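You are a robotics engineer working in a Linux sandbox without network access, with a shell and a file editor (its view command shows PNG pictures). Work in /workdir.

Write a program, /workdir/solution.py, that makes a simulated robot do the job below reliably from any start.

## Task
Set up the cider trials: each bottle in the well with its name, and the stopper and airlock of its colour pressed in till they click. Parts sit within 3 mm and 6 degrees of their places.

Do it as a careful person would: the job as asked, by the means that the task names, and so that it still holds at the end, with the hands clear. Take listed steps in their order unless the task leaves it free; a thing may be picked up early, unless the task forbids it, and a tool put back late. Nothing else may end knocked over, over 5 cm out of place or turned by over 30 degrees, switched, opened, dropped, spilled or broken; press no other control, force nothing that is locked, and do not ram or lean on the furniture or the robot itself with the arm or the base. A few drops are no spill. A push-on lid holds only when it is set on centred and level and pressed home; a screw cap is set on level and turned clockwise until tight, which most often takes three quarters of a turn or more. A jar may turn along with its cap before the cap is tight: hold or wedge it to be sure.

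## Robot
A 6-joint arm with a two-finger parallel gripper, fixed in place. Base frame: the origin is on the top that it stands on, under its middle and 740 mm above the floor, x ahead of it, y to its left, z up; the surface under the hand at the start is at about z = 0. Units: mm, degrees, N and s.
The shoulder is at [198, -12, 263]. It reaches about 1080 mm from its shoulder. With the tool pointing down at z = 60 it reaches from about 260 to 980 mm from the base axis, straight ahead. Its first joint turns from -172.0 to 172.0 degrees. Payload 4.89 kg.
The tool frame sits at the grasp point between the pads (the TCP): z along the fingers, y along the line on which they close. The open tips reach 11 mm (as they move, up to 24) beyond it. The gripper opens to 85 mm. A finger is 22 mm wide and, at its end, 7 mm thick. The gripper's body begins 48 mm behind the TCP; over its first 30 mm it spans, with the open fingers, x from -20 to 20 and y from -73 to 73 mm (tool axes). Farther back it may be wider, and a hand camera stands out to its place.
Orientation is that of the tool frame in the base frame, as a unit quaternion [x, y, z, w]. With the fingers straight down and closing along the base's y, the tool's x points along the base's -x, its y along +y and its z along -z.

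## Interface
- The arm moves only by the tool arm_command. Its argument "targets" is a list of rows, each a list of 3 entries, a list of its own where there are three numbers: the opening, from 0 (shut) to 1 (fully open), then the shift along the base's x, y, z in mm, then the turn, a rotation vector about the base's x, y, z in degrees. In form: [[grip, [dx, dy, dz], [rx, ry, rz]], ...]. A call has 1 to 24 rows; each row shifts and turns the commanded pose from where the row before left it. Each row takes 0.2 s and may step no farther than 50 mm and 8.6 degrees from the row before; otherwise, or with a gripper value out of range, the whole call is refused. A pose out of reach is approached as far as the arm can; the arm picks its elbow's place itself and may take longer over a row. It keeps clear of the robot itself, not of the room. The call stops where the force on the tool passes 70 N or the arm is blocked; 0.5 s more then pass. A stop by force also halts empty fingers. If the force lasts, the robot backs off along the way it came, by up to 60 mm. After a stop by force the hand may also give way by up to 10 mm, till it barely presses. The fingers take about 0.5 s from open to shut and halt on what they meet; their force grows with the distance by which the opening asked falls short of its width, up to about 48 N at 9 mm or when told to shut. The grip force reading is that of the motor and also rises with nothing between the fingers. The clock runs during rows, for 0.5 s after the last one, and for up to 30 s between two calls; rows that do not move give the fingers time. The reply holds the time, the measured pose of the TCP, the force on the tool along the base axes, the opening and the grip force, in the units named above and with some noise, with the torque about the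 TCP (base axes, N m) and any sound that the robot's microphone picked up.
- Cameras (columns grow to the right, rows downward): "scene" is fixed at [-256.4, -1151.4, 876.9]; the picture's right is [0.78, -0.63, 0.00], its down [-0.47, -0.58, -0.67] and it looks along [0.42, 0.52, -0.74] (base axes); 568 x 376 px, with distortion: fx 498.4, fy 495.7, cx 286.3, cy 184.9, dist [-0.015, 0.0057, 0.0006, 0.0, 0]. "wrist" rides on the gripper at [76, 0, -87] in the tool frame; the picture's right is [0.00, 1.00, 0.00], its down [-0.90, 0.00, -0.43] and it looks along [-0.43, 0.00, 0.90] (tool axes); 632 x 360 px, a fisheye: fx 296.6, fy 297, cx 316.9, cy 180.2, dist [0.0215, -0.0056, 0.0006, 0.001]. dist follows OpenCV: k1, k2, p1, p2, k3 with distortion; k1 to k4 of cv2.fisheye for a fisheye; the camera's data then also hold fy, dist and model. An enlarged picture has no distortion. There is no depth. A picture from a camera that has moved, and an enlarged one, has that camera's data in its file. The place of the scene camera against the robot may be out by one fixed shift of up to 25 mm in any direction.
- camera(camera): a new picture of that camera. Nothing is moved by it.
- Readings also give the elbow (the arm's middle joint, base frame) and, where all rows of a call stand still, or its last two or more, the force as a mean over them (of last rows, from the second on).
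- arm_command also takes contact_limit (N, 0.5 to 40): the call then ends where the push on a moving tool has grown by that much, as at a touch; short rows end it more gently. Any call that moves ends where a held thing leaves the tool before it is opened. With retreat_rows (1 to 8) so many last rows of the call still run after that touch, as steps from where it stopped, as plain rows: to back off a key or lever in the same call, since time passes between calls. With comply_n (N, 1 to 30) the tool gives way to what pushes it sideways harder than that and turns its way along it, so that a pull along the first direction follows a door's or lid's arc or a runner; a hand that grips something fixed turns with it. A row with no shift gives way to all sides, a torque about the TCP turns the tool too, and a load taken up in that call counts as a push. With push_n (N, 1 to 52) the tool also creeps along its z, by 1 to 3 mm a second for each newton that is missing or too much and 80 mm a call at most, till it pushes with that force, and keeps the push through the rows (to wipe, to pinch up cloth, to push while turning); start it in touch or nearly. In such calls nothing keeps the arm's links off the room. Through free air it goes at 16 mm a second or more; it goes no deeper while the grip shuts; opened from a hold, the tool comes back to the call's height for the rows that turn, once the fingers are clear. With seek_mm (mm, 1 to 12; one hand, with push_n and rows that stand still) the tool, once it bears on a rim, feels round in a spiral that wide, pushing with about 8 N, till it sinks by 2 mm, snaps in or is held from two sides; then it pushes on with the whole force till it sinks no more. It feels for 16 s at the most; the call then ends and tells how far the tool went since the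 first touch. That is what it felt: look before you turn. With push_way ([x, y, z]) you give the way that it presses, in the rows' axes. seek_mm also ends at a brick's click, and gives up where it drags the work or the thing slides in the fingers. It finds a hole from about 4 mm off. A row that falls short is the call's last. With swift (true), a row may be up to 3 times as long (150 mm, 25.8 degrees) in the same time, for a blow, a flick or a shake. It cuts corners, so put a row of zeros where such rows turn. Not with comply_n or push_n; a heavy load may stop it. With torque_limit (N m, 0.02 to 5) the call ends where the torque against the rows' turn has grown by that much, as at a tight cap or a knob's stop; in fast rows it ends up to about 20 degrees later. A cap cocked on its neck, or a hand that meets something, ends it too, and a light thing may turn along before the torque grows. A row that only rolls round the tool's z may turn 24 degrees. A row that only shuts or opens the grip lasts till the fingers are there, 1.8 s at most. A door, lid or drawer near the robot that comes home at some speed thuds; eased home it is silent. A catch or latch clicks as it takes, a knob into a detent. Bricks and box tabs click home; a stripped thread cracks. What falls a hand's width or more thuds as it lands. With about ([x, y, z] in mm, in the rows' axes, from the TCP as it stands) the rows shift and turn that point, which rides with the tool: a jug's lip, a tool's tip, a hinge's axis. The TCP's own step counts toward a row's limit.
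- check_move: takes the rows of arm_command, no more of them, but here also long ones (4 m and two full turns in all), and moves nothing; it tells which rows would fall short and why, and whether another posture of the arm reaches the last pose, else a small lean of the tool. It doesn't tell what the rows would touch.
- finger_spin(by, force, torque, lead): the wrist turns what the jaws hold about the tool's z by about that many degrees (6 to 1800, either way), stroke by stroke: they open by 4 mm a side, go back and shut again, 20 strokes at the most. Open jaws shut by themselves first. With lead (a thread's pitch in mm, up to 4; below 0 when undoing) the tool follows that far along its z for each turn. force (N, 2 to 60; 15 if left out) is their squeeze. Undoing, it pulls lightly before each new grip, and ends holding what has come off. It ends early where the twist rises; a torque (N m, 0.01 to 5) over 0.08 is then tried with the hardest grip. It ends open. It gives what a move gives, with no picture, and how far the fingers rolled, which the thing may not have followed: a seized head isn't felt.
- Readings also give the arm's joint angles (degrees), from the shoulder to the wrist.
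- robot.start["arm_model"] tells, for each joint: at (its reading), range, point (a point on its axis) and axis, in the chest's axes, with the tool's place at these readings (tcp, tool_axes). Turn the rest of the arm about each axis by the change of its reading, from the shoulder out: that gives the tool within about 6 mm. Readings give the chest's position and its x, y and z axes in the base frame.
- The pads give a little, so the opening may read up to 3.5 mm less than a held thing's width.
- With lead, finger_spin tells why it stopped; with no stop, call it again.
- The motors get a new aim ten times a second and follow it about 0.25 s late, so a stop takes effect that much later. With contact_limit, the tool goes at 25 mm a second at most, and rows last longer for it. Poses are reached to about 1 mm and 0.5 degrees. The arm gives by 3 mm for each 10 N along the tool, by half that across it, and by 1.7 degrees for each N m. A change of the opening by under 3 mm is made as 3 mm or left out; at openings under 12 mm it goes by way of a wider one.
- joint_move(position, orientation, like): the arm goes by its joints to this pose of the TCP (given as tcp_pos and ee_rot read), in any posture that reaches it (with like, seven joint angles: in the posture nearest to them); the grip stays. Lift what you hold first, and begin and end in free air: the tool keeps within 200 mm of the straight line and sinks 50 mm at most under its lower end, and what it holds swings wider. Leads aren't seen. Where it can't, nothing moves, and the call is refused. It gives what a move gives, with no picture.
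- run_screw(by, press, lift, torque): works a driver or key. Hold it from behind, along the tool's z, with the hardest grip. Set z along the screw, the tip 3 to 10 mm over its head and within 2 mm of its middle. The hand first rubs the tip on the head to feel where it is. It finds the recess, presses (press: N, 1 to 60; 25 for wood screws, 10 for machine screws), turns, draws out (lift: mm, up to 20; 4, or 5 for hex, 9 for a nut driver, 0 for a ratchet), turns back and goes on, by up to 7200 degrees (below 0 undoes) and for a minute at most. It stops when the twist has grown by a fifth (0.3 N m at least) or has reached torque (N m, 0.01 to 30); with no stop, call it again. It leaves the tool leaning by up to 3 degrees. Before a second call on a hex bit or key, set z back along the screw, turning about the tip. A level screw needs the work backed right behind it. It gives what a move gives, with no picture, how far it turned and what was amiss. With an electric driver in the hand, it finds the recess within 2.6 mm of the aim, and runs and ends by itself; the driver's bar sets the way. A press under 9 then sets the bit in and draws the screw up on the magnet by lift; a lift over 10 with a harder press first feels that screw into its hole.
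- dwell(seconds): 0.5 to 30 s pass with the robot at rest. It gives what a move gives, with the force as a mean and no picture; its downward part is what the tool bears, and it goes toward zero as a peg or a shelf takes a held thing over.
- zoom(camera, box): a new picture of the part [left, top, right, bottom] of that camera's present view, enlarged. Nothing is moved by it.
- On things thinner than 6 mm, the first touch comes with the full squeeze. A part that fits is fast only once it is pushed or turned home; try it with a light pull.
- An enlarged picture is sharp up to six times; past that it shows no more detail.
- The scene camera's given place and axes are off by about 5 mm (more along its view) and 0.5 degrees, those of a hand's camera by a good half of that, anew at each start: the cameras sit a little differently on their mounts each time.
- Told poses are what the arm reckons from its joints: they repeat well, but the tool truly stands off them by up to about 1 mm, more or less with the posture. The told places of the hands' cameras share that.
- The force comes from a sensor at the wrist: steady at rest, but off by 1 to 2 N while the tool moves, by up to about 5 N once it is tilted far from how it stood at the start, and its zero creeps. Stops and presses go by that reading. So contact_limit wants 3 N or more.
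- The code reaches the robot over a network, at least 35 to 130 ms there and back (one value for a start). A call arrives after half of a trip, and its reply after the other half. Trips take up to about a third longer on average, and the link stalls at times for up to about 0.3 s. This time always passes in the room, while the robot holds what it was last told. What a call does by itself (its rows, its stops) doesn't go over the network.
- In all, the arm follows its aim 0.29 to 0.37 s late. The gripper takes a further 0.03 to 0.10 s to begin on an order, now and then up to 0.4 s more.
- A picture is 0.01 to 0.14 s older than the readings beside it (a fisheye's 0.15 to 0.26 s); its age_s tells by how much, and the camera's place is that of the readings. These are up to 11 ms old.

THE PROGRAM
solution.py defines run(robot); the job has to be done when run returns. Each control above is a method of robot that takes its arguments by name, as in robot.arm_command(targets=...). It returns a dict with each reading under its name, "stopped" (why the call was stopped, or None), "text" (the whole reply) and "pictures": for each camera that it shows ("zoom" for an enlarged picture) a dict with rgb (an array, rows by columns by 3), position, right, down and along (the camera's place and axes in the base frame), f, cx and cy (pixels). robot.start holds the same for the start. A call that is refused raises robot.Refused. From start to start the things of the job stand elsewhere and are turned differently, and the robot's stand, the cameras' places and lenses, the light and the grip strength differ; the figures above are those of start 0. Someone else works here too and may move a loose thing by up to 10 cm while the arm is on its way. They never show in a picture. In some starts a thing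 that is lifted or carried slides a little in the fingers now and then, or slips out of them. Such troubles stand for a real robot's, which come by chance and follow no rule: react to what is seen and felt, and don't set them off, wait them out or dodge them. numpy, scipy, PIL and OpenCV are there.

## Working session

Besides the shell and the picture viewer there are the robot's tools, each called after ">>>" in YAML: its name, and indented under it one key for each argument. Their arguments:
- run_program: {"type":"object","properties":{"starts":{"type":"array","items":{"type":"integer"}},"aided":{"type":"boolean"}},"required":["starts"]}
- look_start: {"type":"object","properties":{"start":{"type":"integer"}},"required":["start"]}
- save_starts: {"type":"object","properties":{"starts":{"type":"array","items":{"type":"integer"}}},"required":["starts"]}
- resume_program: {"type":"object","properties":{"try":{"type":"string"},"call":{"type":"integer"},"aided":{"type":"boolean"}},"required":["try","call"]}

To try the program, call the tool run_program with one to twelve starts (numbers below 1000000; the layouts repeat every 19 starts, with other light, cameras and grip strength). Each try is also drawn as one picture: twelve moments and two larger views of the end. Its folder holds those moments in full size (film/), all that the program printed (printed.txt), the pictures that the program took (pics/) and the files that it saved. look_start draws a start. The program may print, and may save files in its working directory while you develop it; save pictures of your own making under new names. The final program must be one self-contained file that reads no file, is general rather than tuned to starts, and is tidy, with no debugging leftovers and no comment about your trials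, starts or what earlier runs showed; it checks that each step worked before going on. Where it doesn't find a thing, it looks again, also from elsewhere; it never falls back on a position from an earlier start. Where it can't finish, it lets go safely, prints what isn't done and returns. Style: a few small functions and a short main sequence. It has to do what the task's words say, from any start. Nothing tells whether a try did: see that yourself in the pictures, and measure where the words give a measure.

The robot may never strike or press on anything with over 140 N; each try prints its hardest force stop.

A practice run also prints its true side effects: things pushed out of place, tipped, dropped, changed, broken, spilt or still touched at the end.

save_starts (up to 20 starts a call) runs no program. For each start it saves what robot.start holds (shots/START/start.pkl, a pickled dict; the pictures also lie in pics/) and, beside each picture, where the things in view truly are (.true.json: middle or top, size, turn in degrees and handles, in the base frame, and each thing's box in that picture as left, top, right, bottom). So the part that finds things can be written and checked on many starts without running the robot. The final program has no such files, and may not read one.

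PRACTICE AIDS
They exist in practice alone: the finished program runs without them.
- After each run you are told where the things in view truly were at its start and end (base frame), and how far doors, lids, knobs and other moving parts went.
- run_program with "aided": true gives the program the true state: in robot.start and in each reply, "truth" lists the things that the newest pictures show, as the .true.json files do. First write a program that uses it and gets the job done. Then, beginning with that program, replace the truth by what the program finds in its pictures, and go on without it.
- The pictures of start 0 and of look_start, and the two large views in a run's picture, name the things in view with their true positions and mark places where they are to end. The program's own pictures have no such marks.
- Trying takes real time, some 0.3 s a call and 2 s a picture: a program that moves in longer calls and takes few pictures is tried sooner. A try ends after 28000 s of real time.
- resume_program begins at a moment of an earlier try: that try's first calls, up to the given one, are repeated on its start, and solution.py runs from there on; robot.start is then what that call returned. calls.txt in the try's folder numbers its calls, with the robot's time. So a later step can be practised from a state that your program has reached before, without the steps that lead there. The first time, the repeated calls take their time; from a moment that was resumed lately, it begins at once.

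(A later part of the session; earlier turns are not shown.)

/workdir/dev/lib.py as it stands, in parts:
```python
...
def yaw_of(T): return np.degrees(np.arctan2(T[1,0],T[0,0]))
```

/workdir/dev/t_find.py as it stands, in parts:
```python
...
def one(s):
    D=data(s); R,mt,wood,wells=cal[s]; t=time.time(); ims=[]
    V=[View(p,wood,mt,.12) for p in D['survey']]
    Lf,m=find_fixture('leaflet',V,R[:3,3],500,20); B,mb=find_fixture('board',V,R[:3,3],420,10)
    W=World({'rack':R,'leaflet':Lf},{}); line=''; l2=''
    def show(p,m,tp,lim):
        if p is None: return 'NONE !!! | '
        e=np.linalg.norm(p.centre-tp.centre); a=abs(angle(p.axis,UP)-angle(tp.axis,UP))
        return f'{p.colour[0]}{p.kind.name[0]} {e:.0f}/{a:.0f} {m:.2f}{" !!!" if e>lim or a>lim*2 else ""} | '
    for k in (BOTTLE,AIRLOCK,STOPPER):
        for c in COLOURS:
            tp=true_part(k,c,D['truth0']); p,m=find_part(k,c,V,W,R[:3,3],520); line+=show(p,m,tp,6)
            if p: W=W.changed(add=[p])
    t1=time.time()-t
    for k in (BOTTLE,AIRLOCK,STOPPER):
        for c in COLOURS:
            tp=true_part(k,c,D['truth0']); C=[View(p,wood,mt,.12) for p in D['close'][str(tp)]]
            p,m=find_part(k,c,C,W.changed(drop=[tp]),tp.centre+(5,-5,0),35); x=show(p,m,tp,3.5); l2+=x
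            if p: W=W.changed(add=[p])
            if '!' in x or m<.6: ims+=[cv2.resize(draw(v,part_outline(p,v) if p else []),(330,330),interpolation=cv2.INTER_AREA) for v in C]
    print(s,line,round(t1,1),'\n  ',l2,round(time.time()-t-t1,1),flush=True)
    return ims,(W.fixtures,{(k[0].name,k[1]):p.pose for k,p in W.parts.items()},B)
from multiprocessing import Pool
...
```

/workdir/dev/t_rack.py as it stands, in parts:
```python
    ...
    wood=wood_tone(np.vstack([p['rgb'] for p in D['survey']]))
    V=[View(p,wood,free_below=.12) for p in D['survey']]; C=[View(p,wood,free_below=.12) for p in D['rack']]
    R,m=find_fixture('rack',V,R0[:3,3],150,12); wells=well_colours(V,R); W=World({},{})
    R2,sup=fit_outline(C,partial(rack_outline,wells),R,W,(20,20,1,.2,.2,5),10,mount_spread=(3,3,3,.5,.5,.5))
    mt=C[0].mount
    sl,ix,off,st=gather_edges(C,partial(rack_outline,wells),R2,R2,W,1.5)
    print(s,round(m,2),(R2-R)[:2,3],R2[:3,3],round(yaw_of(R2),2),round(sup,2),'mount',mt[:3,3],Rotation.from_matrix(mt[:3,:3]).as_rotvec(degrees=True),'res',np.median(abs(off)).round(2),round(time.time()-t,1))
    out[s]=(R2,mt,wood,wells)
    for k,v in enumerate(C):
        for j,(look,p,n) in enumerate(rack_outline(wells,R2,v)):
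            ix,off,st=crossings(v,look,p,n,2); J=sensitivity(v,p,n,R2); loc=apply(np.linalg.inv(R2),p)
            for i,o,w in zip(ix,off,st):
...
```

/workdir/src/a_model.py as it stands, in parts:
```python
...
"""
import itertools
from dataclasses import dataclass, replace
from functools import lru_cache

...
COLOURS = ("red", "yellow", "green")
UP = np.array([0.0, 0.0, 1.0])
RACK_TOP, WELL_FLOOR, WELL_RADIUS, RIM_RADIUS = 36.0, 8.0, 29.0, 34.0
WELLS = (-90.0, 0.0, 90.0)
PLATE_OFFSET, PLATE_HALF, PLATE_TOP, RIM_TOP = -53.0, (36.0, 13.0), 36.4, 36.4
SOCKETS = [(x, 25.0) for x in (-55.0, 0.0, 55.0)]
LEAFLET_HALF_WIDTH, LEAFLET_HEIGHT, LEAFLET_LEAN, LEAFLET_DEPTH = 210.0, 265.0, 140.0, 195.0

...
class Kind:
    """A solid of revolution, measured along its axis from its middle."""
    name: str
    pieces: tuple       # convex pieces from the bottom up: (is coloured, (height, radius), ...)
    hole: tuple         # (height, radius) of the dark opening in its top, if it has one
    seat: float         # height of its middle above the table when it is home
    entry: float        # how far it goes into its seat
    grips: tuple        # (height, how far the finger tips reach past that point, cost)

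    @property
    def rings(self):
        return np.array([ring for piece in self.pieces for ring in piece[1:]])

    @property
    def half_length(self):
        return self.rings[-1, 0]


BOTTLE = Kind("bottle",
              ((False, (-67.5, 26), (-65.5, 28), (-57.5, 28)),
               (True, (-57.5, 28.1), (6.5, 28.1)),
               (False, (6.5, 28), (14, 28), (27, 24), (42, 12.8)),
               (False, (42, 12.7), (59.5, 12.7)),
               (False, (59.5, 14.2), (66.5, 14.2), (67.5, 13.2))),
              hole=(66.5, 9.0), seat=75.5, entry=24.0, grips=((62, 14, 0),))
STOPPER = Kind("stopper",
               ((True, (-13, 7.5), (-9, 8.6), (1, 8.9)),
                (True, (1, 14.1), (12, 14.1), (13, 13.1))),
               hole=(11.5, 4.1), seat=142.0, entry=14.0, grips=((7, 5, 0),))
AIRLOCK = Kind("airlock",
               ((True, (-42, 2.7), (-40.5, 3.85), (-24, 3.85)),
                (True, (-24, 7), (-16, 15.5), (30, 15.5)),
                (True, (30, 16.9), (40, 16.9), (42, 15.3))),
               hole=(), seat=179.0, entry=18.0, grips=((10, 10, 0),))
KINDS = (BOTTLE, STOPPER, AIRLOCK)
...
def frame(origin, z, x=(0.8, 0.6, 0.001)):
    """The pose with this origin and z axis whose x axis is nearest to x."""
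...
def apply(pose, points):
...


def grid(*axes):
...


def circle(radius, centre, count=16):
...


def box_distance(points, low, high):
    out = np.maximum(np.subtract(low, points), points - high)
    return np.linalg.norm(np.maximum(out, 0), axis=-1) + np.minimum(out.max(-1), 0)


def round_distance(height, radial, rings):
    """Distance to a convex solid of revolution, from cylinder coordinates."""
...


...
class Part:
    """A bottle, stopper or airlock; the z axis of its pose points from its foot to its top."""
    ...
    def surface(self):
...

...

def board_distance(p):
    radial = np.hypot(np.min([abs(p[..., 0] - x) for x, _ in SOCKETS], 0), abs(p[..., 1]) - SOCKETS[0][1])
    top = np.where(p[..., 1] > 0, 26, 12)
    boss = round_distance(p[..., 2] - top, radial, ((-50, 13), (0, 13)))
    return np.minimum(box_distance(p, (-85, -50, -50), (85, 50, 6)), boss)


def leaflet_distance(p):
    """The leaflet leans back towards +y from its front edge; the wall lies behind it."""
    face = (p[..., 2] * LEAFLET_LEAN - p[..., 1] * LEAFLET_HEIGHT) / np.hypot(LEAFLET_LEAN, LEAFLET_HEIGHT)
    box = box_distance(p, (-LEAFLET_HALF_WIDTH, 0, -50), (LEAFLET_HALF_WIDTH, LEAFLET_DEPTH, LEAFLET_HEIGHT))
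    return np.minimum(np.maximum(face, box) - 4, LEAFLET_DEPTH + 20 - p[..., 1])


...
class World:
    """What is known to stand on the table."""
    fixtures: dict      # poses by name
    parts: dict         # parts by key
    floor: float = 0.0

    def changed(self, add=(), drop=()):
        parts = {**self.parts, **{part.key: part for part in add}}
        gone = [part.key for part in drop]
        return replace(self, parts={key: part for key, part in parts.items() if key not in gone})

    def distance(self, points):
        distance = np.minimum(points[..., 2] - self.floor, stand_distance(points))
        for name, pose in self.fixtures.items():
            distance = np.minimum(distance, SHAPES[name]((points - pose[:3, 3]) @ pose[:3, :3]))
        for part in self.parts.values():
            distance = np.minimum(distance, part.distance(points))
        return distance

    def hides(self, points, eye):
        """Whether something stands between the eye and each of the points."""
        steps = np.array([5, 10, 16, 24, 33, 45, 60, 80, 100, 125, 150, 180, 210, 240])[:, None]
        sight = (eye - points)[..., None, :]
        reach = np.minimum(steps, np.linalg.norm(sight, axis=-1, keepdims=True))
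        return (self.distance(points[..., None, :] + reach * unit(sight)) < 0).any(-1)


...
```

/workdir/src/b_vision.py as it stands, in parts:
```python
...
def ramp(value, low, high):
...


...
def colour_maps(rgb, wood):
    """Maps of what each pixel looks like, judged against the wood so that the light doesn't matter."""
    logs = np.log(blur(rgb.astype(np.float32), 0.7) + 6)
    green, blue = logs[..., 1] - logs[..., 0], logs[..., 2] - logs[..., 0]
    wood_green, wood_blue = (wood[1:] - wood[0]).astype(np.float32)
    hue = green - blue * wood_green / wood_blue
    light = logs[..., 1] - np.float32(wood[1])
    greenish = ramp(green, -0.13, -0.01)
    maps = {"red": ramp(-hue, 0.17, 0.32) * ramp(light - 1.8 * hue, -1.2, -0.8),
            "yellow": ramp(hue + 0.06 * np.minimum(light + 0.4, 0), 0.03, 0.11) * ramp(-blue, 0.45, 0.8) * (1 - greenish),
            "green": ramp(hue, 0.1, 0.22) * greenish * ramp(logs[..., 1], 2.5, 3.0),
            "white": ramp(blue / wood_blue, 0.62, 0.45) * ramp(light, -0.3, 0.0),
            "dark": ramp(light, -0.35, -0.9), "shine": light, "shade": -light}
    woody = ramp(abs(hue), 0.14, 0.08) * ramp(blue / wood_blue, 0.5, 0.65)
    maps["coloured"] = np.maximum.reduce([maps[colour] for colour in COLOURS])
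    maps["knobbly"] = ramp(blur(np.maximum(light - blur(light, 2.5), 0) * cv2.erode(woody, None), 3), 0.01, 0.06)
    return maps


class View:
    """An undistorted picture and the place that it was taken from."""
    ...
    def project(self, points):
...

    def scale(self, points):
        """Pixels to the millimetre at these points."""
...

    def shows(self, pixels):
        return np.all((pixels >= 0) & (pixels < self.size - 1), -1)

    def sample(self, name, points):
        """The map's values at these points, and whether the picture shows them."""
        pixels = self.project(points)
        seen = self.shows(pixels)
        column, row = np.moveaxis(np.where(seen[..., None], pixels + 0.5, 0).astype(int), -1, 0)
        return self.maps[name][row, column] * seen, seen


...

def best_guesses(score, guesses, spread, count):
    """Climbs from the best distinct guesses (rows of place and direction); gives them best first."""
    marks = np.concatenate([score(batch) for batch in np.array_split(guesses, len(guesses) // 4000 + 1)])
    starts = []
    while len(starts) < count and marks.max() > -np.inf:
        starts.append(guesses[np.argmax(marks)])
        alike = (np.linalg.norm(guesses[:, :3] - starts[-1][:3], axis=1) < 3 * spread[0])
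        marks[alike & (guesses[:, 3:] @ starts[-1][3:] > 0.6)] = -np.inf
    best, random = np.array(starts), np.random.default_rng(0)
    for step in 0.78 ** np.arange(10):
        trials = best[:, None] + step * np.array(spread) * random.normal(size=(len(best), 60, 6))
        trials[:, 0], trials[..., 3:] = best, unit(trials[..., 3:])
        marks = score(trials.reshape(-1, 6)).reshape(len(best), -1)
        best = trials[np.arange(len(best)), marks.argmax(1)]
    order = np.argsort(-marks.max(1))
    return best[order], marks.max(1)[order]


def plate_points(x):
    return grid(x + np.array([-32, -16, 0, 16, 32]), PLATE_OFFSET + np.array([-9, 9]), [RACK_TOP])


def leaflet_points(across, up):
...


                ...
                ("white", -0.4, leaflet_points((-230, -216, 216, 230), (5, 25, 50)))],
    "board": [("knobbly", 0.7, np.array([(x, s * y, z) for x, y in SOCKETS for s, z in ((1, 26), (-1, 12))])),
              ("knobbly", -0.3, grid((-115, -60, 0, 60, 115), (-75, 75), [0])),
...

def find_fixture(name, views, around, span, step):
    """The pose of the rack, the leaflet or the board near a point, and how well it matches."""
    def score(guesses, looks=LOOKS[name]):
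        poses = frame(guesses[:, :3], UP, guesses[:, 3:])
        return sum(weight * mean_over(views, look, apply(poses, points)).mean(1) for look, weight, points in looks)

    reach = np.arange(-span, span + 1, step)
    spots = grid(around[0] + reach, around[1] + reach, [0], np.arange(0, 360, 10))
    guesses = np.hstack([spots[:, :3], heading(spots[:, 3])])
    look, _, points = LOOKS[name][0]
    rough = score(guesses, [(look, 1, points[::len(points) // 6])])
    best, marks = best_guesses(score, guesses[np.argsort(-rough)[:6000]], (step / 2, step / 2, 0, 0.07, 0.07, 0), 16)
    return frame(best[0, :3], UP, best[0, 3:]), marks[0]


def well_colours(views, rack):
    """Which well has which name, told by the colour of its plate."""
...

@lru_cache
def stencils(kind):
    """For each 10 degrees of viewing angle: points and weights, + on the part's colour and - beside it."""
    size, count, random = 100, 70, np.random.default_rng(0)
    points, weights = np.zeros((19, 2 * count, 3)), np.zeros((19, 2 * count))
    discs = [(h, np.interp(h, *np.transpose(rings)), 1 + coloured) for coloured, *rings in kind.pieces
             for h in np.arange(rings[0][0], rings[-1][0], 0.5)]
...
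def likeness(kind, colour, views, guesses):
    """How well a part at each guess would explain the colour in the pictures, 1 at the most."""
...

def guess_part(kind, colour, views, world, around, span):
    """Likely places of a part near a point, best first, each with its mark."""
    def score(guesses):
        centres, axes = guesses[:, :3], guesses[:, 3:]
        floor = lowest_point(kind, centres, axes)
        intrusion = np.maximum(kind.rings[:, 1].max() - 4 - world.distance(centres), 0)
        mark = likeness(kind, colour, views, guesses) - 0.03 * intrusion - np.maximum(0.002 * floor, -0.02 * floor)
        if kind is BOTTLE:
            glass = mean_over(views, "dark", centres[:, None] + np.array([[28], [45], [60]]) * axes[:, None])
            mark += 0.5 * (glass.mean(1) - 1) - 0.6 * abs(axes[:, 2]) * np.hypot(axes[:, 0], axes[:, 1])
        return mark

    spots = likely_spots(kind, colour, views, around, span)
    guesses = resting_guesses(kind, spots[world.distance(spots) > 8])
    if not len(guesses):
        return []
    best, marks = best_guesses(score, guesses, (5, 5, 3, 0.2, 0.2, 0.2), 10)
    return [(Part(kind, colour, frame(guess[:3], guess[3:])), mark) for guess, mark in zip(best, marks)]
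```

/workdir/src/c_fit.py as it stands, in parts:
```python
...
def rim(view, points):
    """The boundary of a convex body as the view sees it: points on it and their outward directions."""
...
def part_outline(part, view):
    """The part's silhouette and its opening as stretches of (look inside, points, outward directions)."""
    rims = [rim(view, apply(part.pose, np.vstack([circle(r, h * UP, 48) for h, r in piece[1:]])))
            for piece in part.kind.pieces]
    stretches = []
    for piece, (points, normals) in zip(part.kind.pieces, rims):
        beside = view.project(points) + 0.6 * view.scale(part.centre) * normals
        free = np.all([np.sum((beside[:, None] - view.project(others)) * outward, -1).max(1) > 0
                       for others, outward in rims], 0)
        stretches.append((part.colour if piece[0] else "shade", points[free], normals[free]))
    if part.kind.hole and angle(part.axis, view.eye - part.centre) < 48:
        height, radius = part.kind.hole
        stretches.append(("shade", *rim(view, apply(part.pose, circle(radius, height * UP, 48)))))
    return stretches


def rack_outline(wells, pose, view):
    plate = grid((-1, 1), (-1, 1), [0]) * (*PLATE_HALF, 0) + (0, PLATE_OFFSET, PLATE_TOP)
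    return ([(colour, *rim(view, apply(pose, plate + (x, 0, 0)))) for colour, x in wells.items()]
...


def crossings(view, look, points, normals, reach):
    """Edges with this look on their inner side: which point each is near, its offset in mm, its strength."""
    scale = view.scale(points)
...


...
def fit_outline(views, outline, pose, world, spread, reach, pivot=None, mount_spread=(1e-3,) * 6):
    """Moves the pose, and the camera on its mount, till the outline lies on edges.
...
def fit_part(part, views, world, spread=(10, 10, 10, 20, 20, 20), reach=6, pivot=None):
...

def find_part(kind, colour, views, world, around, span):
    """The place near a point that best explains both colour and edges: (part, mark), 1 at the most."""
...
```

View /workdir/dev/t.png

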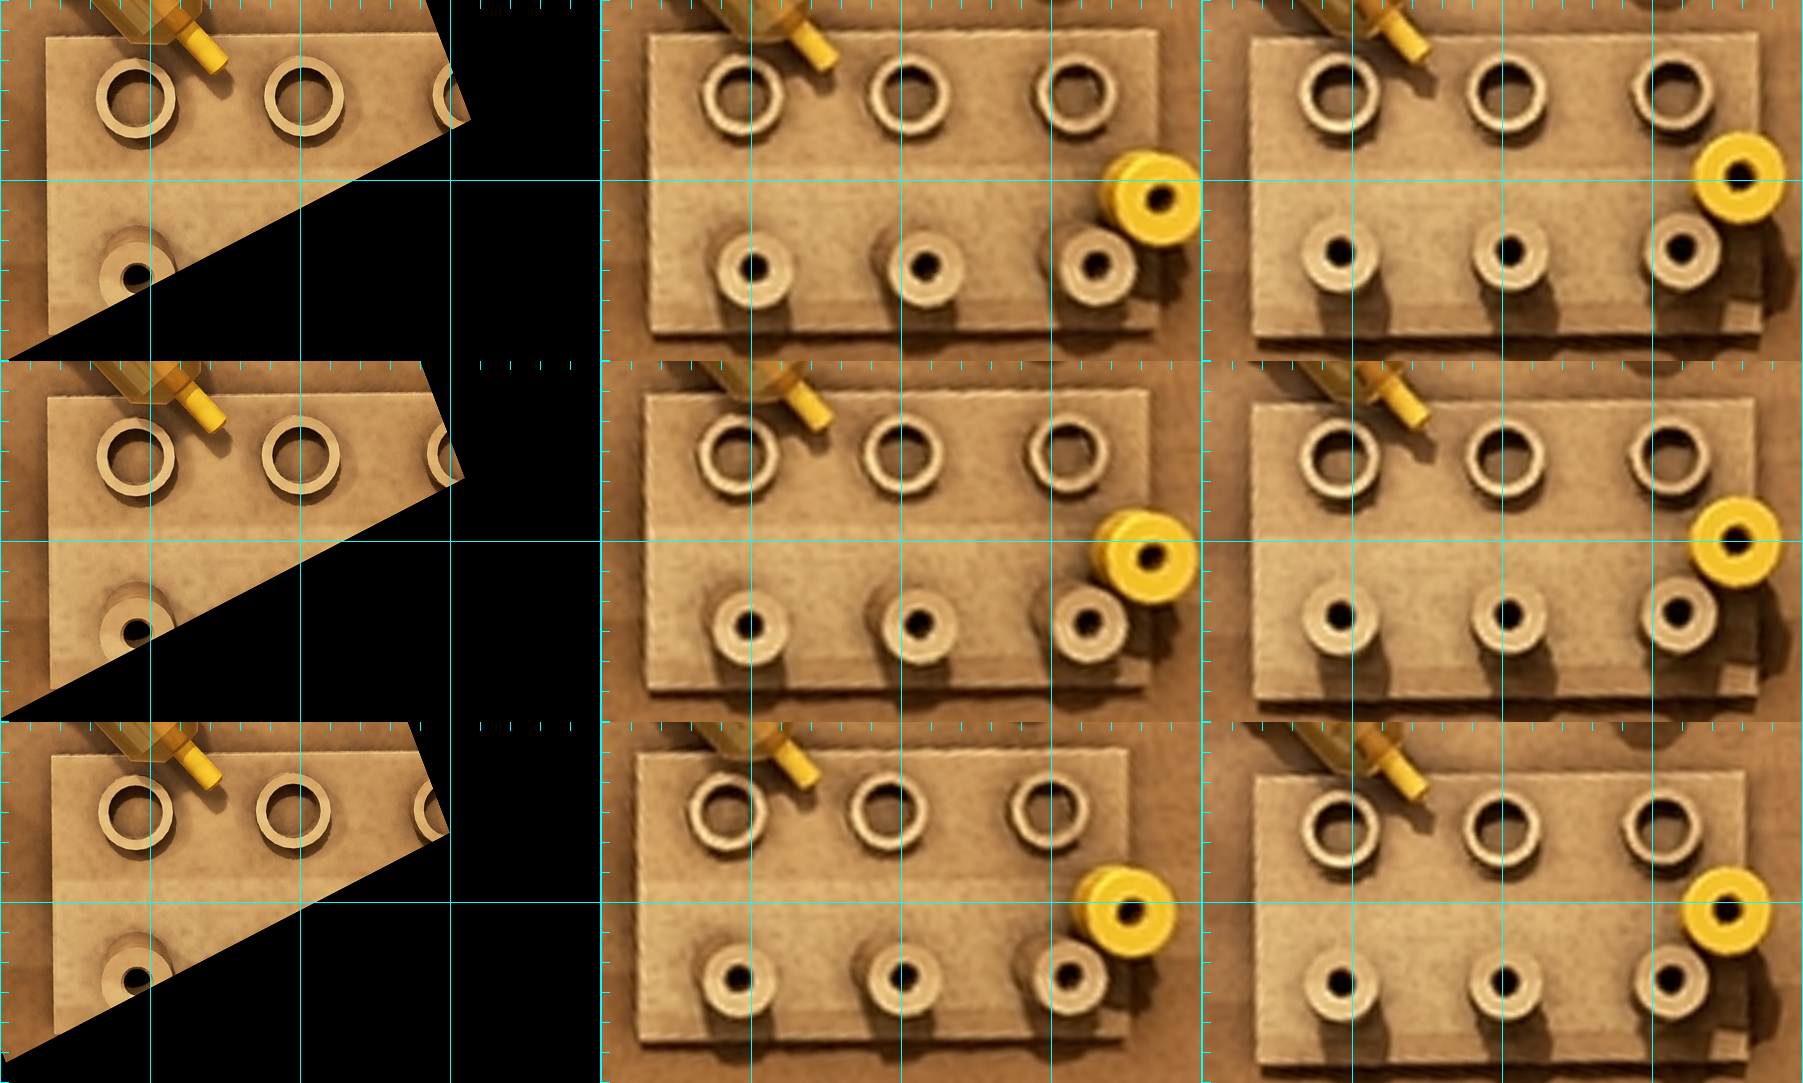

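```bash
cd /workdir; python3 - <<'E'
s=open('src/a_model.py').read()
s=s.replace('''SOCKETS = [(x, 25.0) for x in (-55.0, 0.0, 55.0)]
''','''BOARD_HALF, BOARD_TOP = (85.0, 50.0), 6.0
BOSSES = [(x, *boss) for x in (-55.0, 0.0, 55.0)       # x, y, height, radius, radius of its hole
          for boss in ((25.0, 26.0, 12.0, 4.7), (-28.0, 12.0, 13.0, 9.5))]
''')
s=s.replace('210.0, 265.0, 140.0, 195.0','210.0, 265.0, 134.0, 195.0')
i=s.index('def board_distance(p):'); j=s.index('def leaflet_distance')
s=s[:i]+'''def board_distance(p):
    distance = box_distance(p, (*np.negative(BOARD_HALF), -50), (*BOARD_HALF, BOARD_TOP))
    near = distance < 60
    bosses = [round_distance(p[near, 2], np.hypot(p[near, 0] - x, p[near, 1] - y), ((-50, radius), (top, radius)))
              for x, y, top, radius, _ in BOSSES]
    distance[near] = np.min([distance[near], *bosses], 0)
    return distance


'''+s[j:]
# kinds without hand-written grips
s=s.replace('''    grips: tuple        # (height, how far the finger tips reach past that point, cost)
''','')
s=s.replace(', grips=((62, 14, 0),)','').replace(', grips=((7, 5, 0),)','').replace(', grips=((10, 10, 0),)','').replace('seat=75.5, entry=24.0','seat=75.5, entry=28.0')
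open('src/a_model.py','w').write(s)

s=open('src/b_vision.py').read()
i=s.index('    "board": [('); j=s.index('}\n\n\ndef find_fixture')
s=s[:i]+'''    "board": [("knobbly", 0.7, np.array([boss[:3] for boss in BOSSES])),
              ("knobbly", -0.3, grid((-115, -60, 0, 60, 115), (-75, 75), [0])),
              ("shine", 0.8, np.vstack([circle((r + hole) / 2, (x, y, z), 5) for x, y, z, r, hole in BOSSES])),
              ("dark", 0.5, np.array([boss[:3] for boss in BOSSES[::2]])),
              ("dark", -0.6, grid((-80, -27, 27, 80), (-45, 0, 45), [BOARD_TOP]))],
'''+s[j:]
s=s.replace('''    woody = ramp(abs(hue)''','''    core = ramp(abs(hue) / (cv2.dilate(abs(hue), np.ones((5, 5))) + 0.01), 0.25, 0.55)
    maps.update({colour: maps[colour] * core for colour in COLOURS})
    woody = ramp(abs(hue)''')
s=s.replace('''    def sample(self, name, points):''','''    def without(self, name, bodies):
        """The same view with these convex bodies blanked out in one map."""
        view = copy.copy(self)
        view.maps = {**self.maps, name: self.maps[name].copy()}
        for points in bodies:
            if np.all((points - self.eye) @ self.told[:3, 2] > 30):
                cv2.fillConvexPoly(view.maps[name], cv2.convexHull(np.int32(self.project(points).round())), 0)
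        return view

    def sample(self, name, points):''')
s=s.replace('''def guess_part(''','''def same_colour(kind, colour, world):
    """Known bodies that could be mistaken for the part: its name plate and the larger parts of its colour."""
    bodies = [apply(world.fixtures["rack"], plate_corners(world.wells[colour], 1.5))]
    for other in SEARCH_ORDER[:SEARCH_ORDER.index(kind)]:
        if (other, colour) in world.parts:
            pose = world.parts[other, colour].pose
            bodies += [apply(pose, piece_points(piece)) for piece in other.pieces if piece[0]]
    return bodies


def guess_part(''')
s=s.replace('''def plate_points(x):''','''def plate_corners(x, margin=0.0):
    return grid((-1, 1), (-1, 1), [0]) * (*np.add(PLATE_HALF, margin), 0) + (x, PLATE_OFFSET, PLATE_TOP)


def plate_points(x):''')
s=s.replace('''def best_guesses(''','''SEARCH_ORDER = (BOTTLE, AIRLOCK, STOPPER)


def best_guesses(''')
open('src/b_vision.py','w').write(s)

s=open('src/a_model.py').read()
s=s.replace('import itertools\n','import copy\nimport itertools\n')
s=s.replace('''def box_distance(''','''@lru_cache
def piece_points(piece):
    return np.vstack([circle(radius, height * UP, 48) for height, radius in piece[1:]])


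def box_distance(''')
s=s.replace('''    floor: float = 0.0

''','''    wells: dict         # place of each colour's well along the rack
    floor: float = 0.0

    def home(self, kind, colour):
        well = apply(self.fixtures["rack"], np.array([[self.wells[colour], 0, kind.seat]]))[0]
        return Part(kind, colour, frame(well, UP))

''')
open('src/a_model.py','w').write(s)

s=open('src/c_fit.py').read()
s=s.replace('''    rims = [rim(view, apply(part.pose, np.vstack([circle(r, h * UP, 48) for h, r in piece[1:]])))
            for piece in part.kind.pieces]''','''    rims = [rim(view, apply(part.pose, piece_points(piece))) for piece in part.kind.pieces]''')
i=s.index('def rack_outline'); j=s.index('def crossings')
s=s[:i]+'''def fixture_outline(name, wells, pose, view):
    """The flat markings and faces by which a fixture is measured."""
    if name == "rack":
        faces = [(colour, plate_corners(x)) for colour, x in wells.items()]
        faces += [("shine", circle(RIM_RADIUS, (x, 0, PLATE_TOP), 64)) for x in WELLS]
    elif name == "board":
        faces = [("shine", grid((-1, 1), (-1, 1), [1]) * (*BOARD_HALF, BOARD_TOP))]
        for x, y, top, radius, hole in BOSSES:
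            faces += [("shine", circle(radius, (x, y, top), 32)), ("shade", circle(hole, (x, y, top), 32))]
    else:
        faces = [("white", leaflet_points((-LEAFLET_HALF_WIDTH, LEAFLET_HALF_WIDTH), (1, 120)))]
    faces = [(look, apply(pose, points)) for look, points in faces]
    return [(look, *rim(view, points)) for look, points in faces if view.scale(points).max() < view.focal / 60]


'''+s[j:]
i=s.index('def find_part(')
s=s[:i]+'''def fit_fixture(name, pose, views, world, reach=10, **options):
    others = replace(world, fixtures={key: value for key, value in world.fixtures.items() if key != name})
    return fit_outline(views, partial(fixture_outline, name, world.wells), pose, others,
                       (20, 20, 0.7, 0.2, 0.2, 5), reach, **options)


def find_part(kind, colour, views, world, around, span):
    """The place near a point that best explains both colour and edges: (part, mark), 1 at the most."""
    world = world.changed(drop=[Part(kind, colour, None)])
    blanked = [view.without(colour, same_colour(kind, colour, world)) for view in views]
    guesses = guess_part(kind, colour, blanked, world, around, span)
    best = None, 0
    for guess, mark in guesses:
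        if mark > max(guesses[0][1] - 0.2, 0.2):
            part, support = fit_part(guess, views, world)
            hovering = np.clip(world.distance(part.surface()).min() - 3, 0, 10)
            colouring = likeness(kind, colour, blanked, np.r_[part.centre, part.axis][None])[0]
            best = max(best, (part, (support + colouring) / 2 - 0.012 * hovering), key=lambda pair: pair[1])
    return best
'''
open('src/c_fit.py','w').write(s)
s=open('src/a_model.py').read()
s=s.replace('from functools import lru_cache','from functools import lru_cache, partial').replace('PLATE_OFFSET, PLATE_HALF, PLATE_TOP, RIM_TOP = -53.0, (36.0, 13.0), 36.4, 36.4','PLATE_OFFSET, PLATE_HALF, PLATE_TOP = -53.0, (36.0, 13.0), 36.3')
open('src/a_model.py','w').write(s)

s=open('dev/t_find.py').read()
i=s.index("    V=[View(p,wood,mt"); j=s.index("    def show")
s=s[:i]+'''    V=[View(p,wood,free_below=.12) for p in D['survey']]; C=[View(p,wood,free_below=.12) for p in D['rack']]
    R,m=find_fixture('rack',V,R[:3,3],150,12); W=World({},{},well_colours(V,R))
    R,sup=fit_fixture('rack',R,C,W,mount_spread=(3,3,4,.5,.5,.5))
    for v in V: v.mount=C[0].mount
    R,sup=fit_fixture('rack',R,C+V,W,6,mount_spread=(3,3,4,.5,.5,.5)); mt=C[0].mount; W.fixtures['rack']=R; T=D['truth']
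    Lf,m=find_fixture('leaflet',V,R[:3,3],500,20); Lf,sl=fit_fixture('leaflet',Lf,V,W,20); W.fixtures['leaflet']=Lf
    B,mb=find_fixture('board',V,R[:3,3],420,10); B,sb=fit_fixture('board',B,V,W); W.fixtures['board']=B
    line=f"rack {sup:.2f} leaf {(Lf@[0,96,0,1])[:2]-T['leaflet']['centre'][:2]} {yaw_of(Lf)-T['leaflet']['yaw']:.1f} {m:.2f} {sl:.2f} board {(B[:3,3]-T['airlock board']['centre'])[:2]} {yaw_of(B)-T['airlock board']['yaw']:.1f} {mb:.2f} {sb:.2f}\\n   "; l2=''
'''+s[j:]
s=s.replace("p.pose for k,p in W.parts.items()},B)","p.pose for k,p in W.parts.items()},W.wells,mt)")
open('dev/t_find.py','w').write(s)
E
OPENBLAS_NUM_THREADS=1 python3 dev/t_find.py
```

```text
1 rack 0.89 leaf [-2.14 -0.14] -0.2 0.71 0.52 board [-1.17 -1.28] 0.1 1.32 0.56
   rb 1/0 0.42 | yb 2/0 0.51 | gb 2/0 0.54 | ra 2/2 0.69 | ya 1/0 0.69 | ga 2/1 0.74 | rs 5/19 0.71 !!! | ys 3/2 0.75 | gs 3/3 0.81 |  15.7 
   rb 1/0 0.57 | yb 1/0 0.67 | gb 2/1 0.60 | ra 1/1 0.89 | ya 2/1 0.89 | ga 1/1 0.85 | rs 3/4 0.87 | ys 3/6 0.91 | gs 2/1 0.92 |  7.5
0 rack 0.85 leaf [-0.99  0.89] 0.2 0.75 0.56 board [-1.17 -0.01] 0.1 1.33 0.56
   rb 3/1 0.55 | yb 4/1 0.60 | gb 3/2 0.46 | ra 2/2 0.76 | ya 2/2 0.59 | ga 3/1 0.78 | rs 2/1 0.77 | ys 1/2 0.71 | gs 2/2 0.82 |  17.0 
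   rb 1/1 0.59 | yb 2/0 0.52 | gb 4/3 0.52 !!! | ra 2/1 0.88 | ya 1/0 0.86 | ga 1/0 0.88 | rs 1/3 0.89 | ys 1/5 0.90 | gs 1/1 0.91 |  8.4
2 rack 0.83 leaf [ 1.56 -0.67] 0.2 0.59 0.77 board [ 1.06 -1.37] 0.1 1.37 0.54
   rb 3/0 0.55 | yb 3/0 0.53 | gb 4/0 0.50 | ra 4/0 0.78 | ya 5/1 0.70 | ga 4/2 0.75 | rs 3/4 0.78 | ys 4/5 0.72 | gs 4/3 0.75 |  15.4 
   rb 2/0 0.61 | yb 2/0 0.66 | gb 2/0 0.59 | ra 2/2 0.88 | ya 2/1 0.80 | ga 3/1 0.88 | rs 1/6 0.91 | ys 1/6 0.80 | gs 2/3 0.91 |  7.0
3 rack 0.88 leaf [-1.95 -0.27] 0.5 0.71 0.50 board [-0.68 -1.09] -0.3 1.28 0.55
   rb 4/2 0.43 | yb 2/0 0.55 | gb 4/1 0.45 | ra 1/2 0.73 | ya 1/1 0.71 | ga 1/2 0.69 | rs 2/1 0.83 | ys 1/6 0.71 | gs 2/4 0.71 |  16.5 
   rb 2/0 0.55 | yb 1/0 0.70 | gb 1/0 0.65 | ra 2/1 0.89 | ya 1/0 0.88 | ga 2/0 0.87 | rs 1/4 0.91 | ys 1/5 0.91 | gs 2/4 0.88 |  6.9
4 rack 0.89 leaf [-0.19  0.33] 0.0 0.71 0.63 board [0.23 0.82] 0.2 1.32 0.57
   rb 3/0 0.56 | yb 4/2 0.46 | gb 2/0 0.54 | ra 3/2 0.80 | ya 1/0 0.63 | ga 2/1 0.76 | rs 1/9 0.71 | ys 1/6 0.72 | gs 1/1 0.81 |  15.9 
   rb 1/0 0.57 | yb 2/0 0.64 | gb 2/0 0.57 | ra 2/1 0.88 | ya 1/1 0.87 | ga 1/0 0.87 | rs 2/4 0.82 | ys 1/5 0.90 | gs 2/4 0.90 |  7.2
5 rack 0.89 leaf [-1.47  0.2 ] 0.0 0.75 0.63 board [-0.75 -0.73] -0.4 1.21 0.56
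   rb 3/0 0.50 | yb 2/0 0.48 | gb 3/0 0.46 | ra 2/1 0.72 | ya 1/0 0.60 | ga 1/1 0.68 | rs 1/5 0.79 | ys 1/3 0.74 | gs 1/5 0.77 |  16.8 
   rb 1/0 0.61 | yb 1/0 0.64 | gb 2/0 0.58 | ra 2/0 0.89 | ya 1/0 0.89 | ga 1/0 0.85 | rs 1/3 0.87 | ys 1/4 0.91 | gs 2/7 0.84 !!! |  8.4
6 rack 0.82 leaf [ 1.14 -0.02] -0.3 0.72 0.53 board [-0.52  0.63] -0.3 1.37 0.49
   rb 2/0 0.61 | yb 1/0 0.61 | gb 2/1 0.45 | ra 2/1 0.71 | ya 3/3 0.62 | ga 2/1 0.75 | rs 1/1 0.75 | ys 2/6 0.75 | gs 2/2 0.78 |  17.2 
   rb 1/0 0.71 | yb 2/0 0.64 | gb 1/0 0.65 | ra 0/0 0.89 | ya 1/1 0.85 | ga 2/0 0.90 | rs 1/6 0.91 | ys 1/6 0.91 | gs 0/5 0.91 |  7.5
7 rack 0.92 leaf [-3.42  0.89] -0.5 0.77 0.52 board [-2.67  0.36] 0.0 1.27 0.60
   rb 3/0 0.46 | yb 3/0 0.47 | gb 3/1 0.46 | ra 3/1 0.70 | ya 3/0 0.68 | ga 2/1 0.78 | rs 1/5 0.85 | ys 4/3 0.77 | gs 3/1 0.79 |  16.5 
   rb 2/0 0.55 | yb 3/0 0.68 | gb 1/0 0.61 | ra 3/0 0.88 | ya 2/0 0.85 | ga 2/0 0.90 | rs 3/6 0.91 | ys 2/4 0.91 | gs 3/0 0.91 |  7.8
8 rack 0.86 leaf [ 0.88 -0.83] -0.5 0.74 0.59 board [ 0.77 -1.94] 0.0 1.39 0.58
   rb 3/0 0.56 | yb 3/0 0.63 | gb 2/0 0.49 | ra 1/0 0.79 | ya 2/0 0.73 | ga 5/1 0.77 | rs 3/3 0.82 | ys 3/3 0.82 | gs 1/3 0.79 |  16.2 
   rb 2/0 0.63 | yb 3/1 0.61 | gb 2/0 0.58 | ra 1/0 0.92 | ya 2/0 0.85 | ga 2/2 0.89 | rs 2/3 0.91 | ys 1/3 0.88 | gs 2/4 0.92 |  8.6
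9 rack 0.89 leaf [-0.69  2.19] -0.5 0.77 0.46 board [-0.77  2.38] 0.4 1.42 0.53
   rb 3/0 0.60 | yb 2/0 0.53 | gb 2/1 0.45 | ra 2/0 0.81 | ya 1/2 0.60 | ga 2/3 0.65 | rs 2/2 0.78 | ys 3/2 0.72 | gs 3/5 0.77 |  16.6 
   rb 3/0 0.63 | yb 1/0 0.70 | gb 1/0 0.64 | ra 1/0 0.89 | ya 2/0 0.89 | ga 1/1 0.80 | rs 2/2 0.91 | ys 2/6 0.91 | gs 2/6 0.91 |  7.4
10 rack 0.88 leaf [-1.67  1.65] 0.4 0.73 0.64 board [-1.33  0.19] 0.1 1.31 0.55
   rb 3/1 0.44 | yb 3/0 0.54 | gb 3/1 0.47 | ra 2/1 0.79 | ya 2/0 0.75 | ga 3/0 0.78 | rs 2/7 0.78 | ys 3/2 0.78 | gs 2/6 0.79 |  17.0 
   rb 2/0 0.59 | yb 1/0 0.65 | gb 2/1 0.53 | ra 2/0 0.83 | ya 1/2 0.87 | ga 2/0 0.88 | rs 4/6 0.90 !!! | ys 2/2 0.91 | gs 2/2 0.91 |  8.4
12 rack 0.88 leaf [0.57 0.46] 0.0 0.78 0.52 board [ 1.19 -0.65] -0.5 1.37 0.56
   rb 2/0 0.56 | yb 4/1 0.59 | gb 2/0 0.55 | ra 1/0 0.77 | ya 2/0 0.72 | ga 1/2 0.81 | rs 2/3 0.77 | ys 1/2 0.79 | gs 2/3 0.77 |  17.4 
   rb 1/0 0.65 | yb 2/0 0.66 | gb 1/0 0.65 | ra 1/0 0.89 | ya 1/0 0.90 | ga 1/1 0.86 | rs 1/2 0.91 | ys 2/5 0.91 | gs 2/5 0.91 |  8.5
13 rack 0.89 leaf [ 0.4  -2.02] 0.1 0.70 0.67 board [-0.5  -2.25] -0.2 1.43 0.58
   rb 3/0 0.50 | yb 3/0 0.66 | gb 3/0 0.51 | ra 3/0 0.76 | ya 2/1 0.78 | ga 2/2 0.81 | rs 3/3 0.84 | ys 2/3 0.78 | gs 3/2 0.78 |  17.1 
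   rb 2/0 0.63 | yb 2/0 0.67 | gb 2/0 0.63 | ra 2/0 0.89 | ya 1/0 0.81 | ga 2/0 0.89 | rs 1/2 0.91 | ys 3/7 0.91 | gs 5/0 0.81 !!! |  8.0
14 rack 0.87 leaf [-1.86  2.2 ] -0.1 0.71 0.55 board [-0.48  1.66] 0.3 1.35 0.46
   rb 2/1 0.57 | yb 2/1 0.53 | gb 1/0 0.51 | ra 3/3 0.72 | ya 4/2 0.62 | ga 2/4 0.66 | rs 3/3 0.73 | ys 2/8 0.78 | gs 4/3 0.72 |  18.3 
   rb 2/1 0.66 | yb 2/0 0.65 | gb 2/1 0.64 | ra 1/0 0.86 | ya 2/1 0.85 | ga 2/1 0.88 | rs 1/4 0.91 | ys 2/3 0.92 | gs 2/1 0.92 |  8.6
15 rack 0.86 leaf [-1.13  0.59] 0.4 0.79 0.56 board [-1.36  0.74] -0.1 1.07 0.57
   rb 4/0 0.52 | yb 3/0 0.53 | gb 4/1 0.59 | ra 4/0 0.66 | ya 4/2 0.64 | ga 2/0 0.71 | rs 10/161 0.78 !!! | ys 2/4 0.78 | gs 2/6 0.83 |  16.7 
   rb 2/0 0.59 | yb 1/0 0.68 | gb 1/0 0.55 | ra 2/1 0.79 | ya 2/0 0.82 | ga 1/0 0.84 | rs 1/1 0.91 | ys 2/6 0.83 | gs 1/2 0.92 |  7.3
16 rack 0.89 leaf [-3.11 -1.16] -0.2 0.79 0.39 board [-2.18 -0.97] -0.7 1.32 0.56
   rb 2/0 0.50 | yb 1/2 0.54 | gb 3/0 0.50 | ra 3/5 0.70 | ya 3/4 0.58 | ga 3/0 0.74 | rs 3/2 0.81 | ys 1/11 0.73 | gs 3/13 0.63 !!! |  17.5 
   rb 2/0 0.62 | yb 2/0 0.64 | gb 1/0 0.64 | ra 2/0 0.88 | ya 3/0 0.83 | ga 3/0 0.81 | rs 2/3 0.91 | ys 2/6 0.91 | gs 2/1 0.89 |  7.8
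17 rack 0.89 leaf [-0.5   2.97] -0.2 0.71 0.52 board [-0.44  1.85] -0.2 1.44 0.60
   rb 3/1 0.54 | yb 2/0 0.60 | gb 3/0 0.63 | ra 3/1 0.78 | ya 3/0 0.66 | ga 2/0 0.73 | rs 2/3 0.86 | ys 3/3 0.84 | gs 2/1 0.80 |  15.7 
   rb 2/0 0.66 | yb 2/0 0.64 | gb 3/0 0.66 | ra 3/0 0.90 | ya 2/0 0.86 | ga 2/0 0.87 | rs 3/4 0.91 | ys 3/1 0.91 | gs 1/5 0.91 |  8.1
18 rack 0.84 leaf [ 0.11 -0.51] 0.6 0.73 0.59 board [ 1.72 -1.91] 0.3 1.46 0.61
   rb 3/0 0.59 | yb 3/0 0.50 | gb 2/1 0.55 | ra 3/1 0.74 | ya 2/2 0.61 | ga 4/1 0.70 | rs 3/1 0.85 | ys 3/4 0.71 | gs 2/0 0.81 |  17.3 
   rb 2/0 0.64 | yb 0/0 0.64 | gb 2/0 0.61 | ra 2/0 0.86 | ya 2/2 0.62 | ga 1/0 0.85 | rs 3/2 0.91 | ys 2/1 0.91 | gs 2/1 0.92 |  7.5
```

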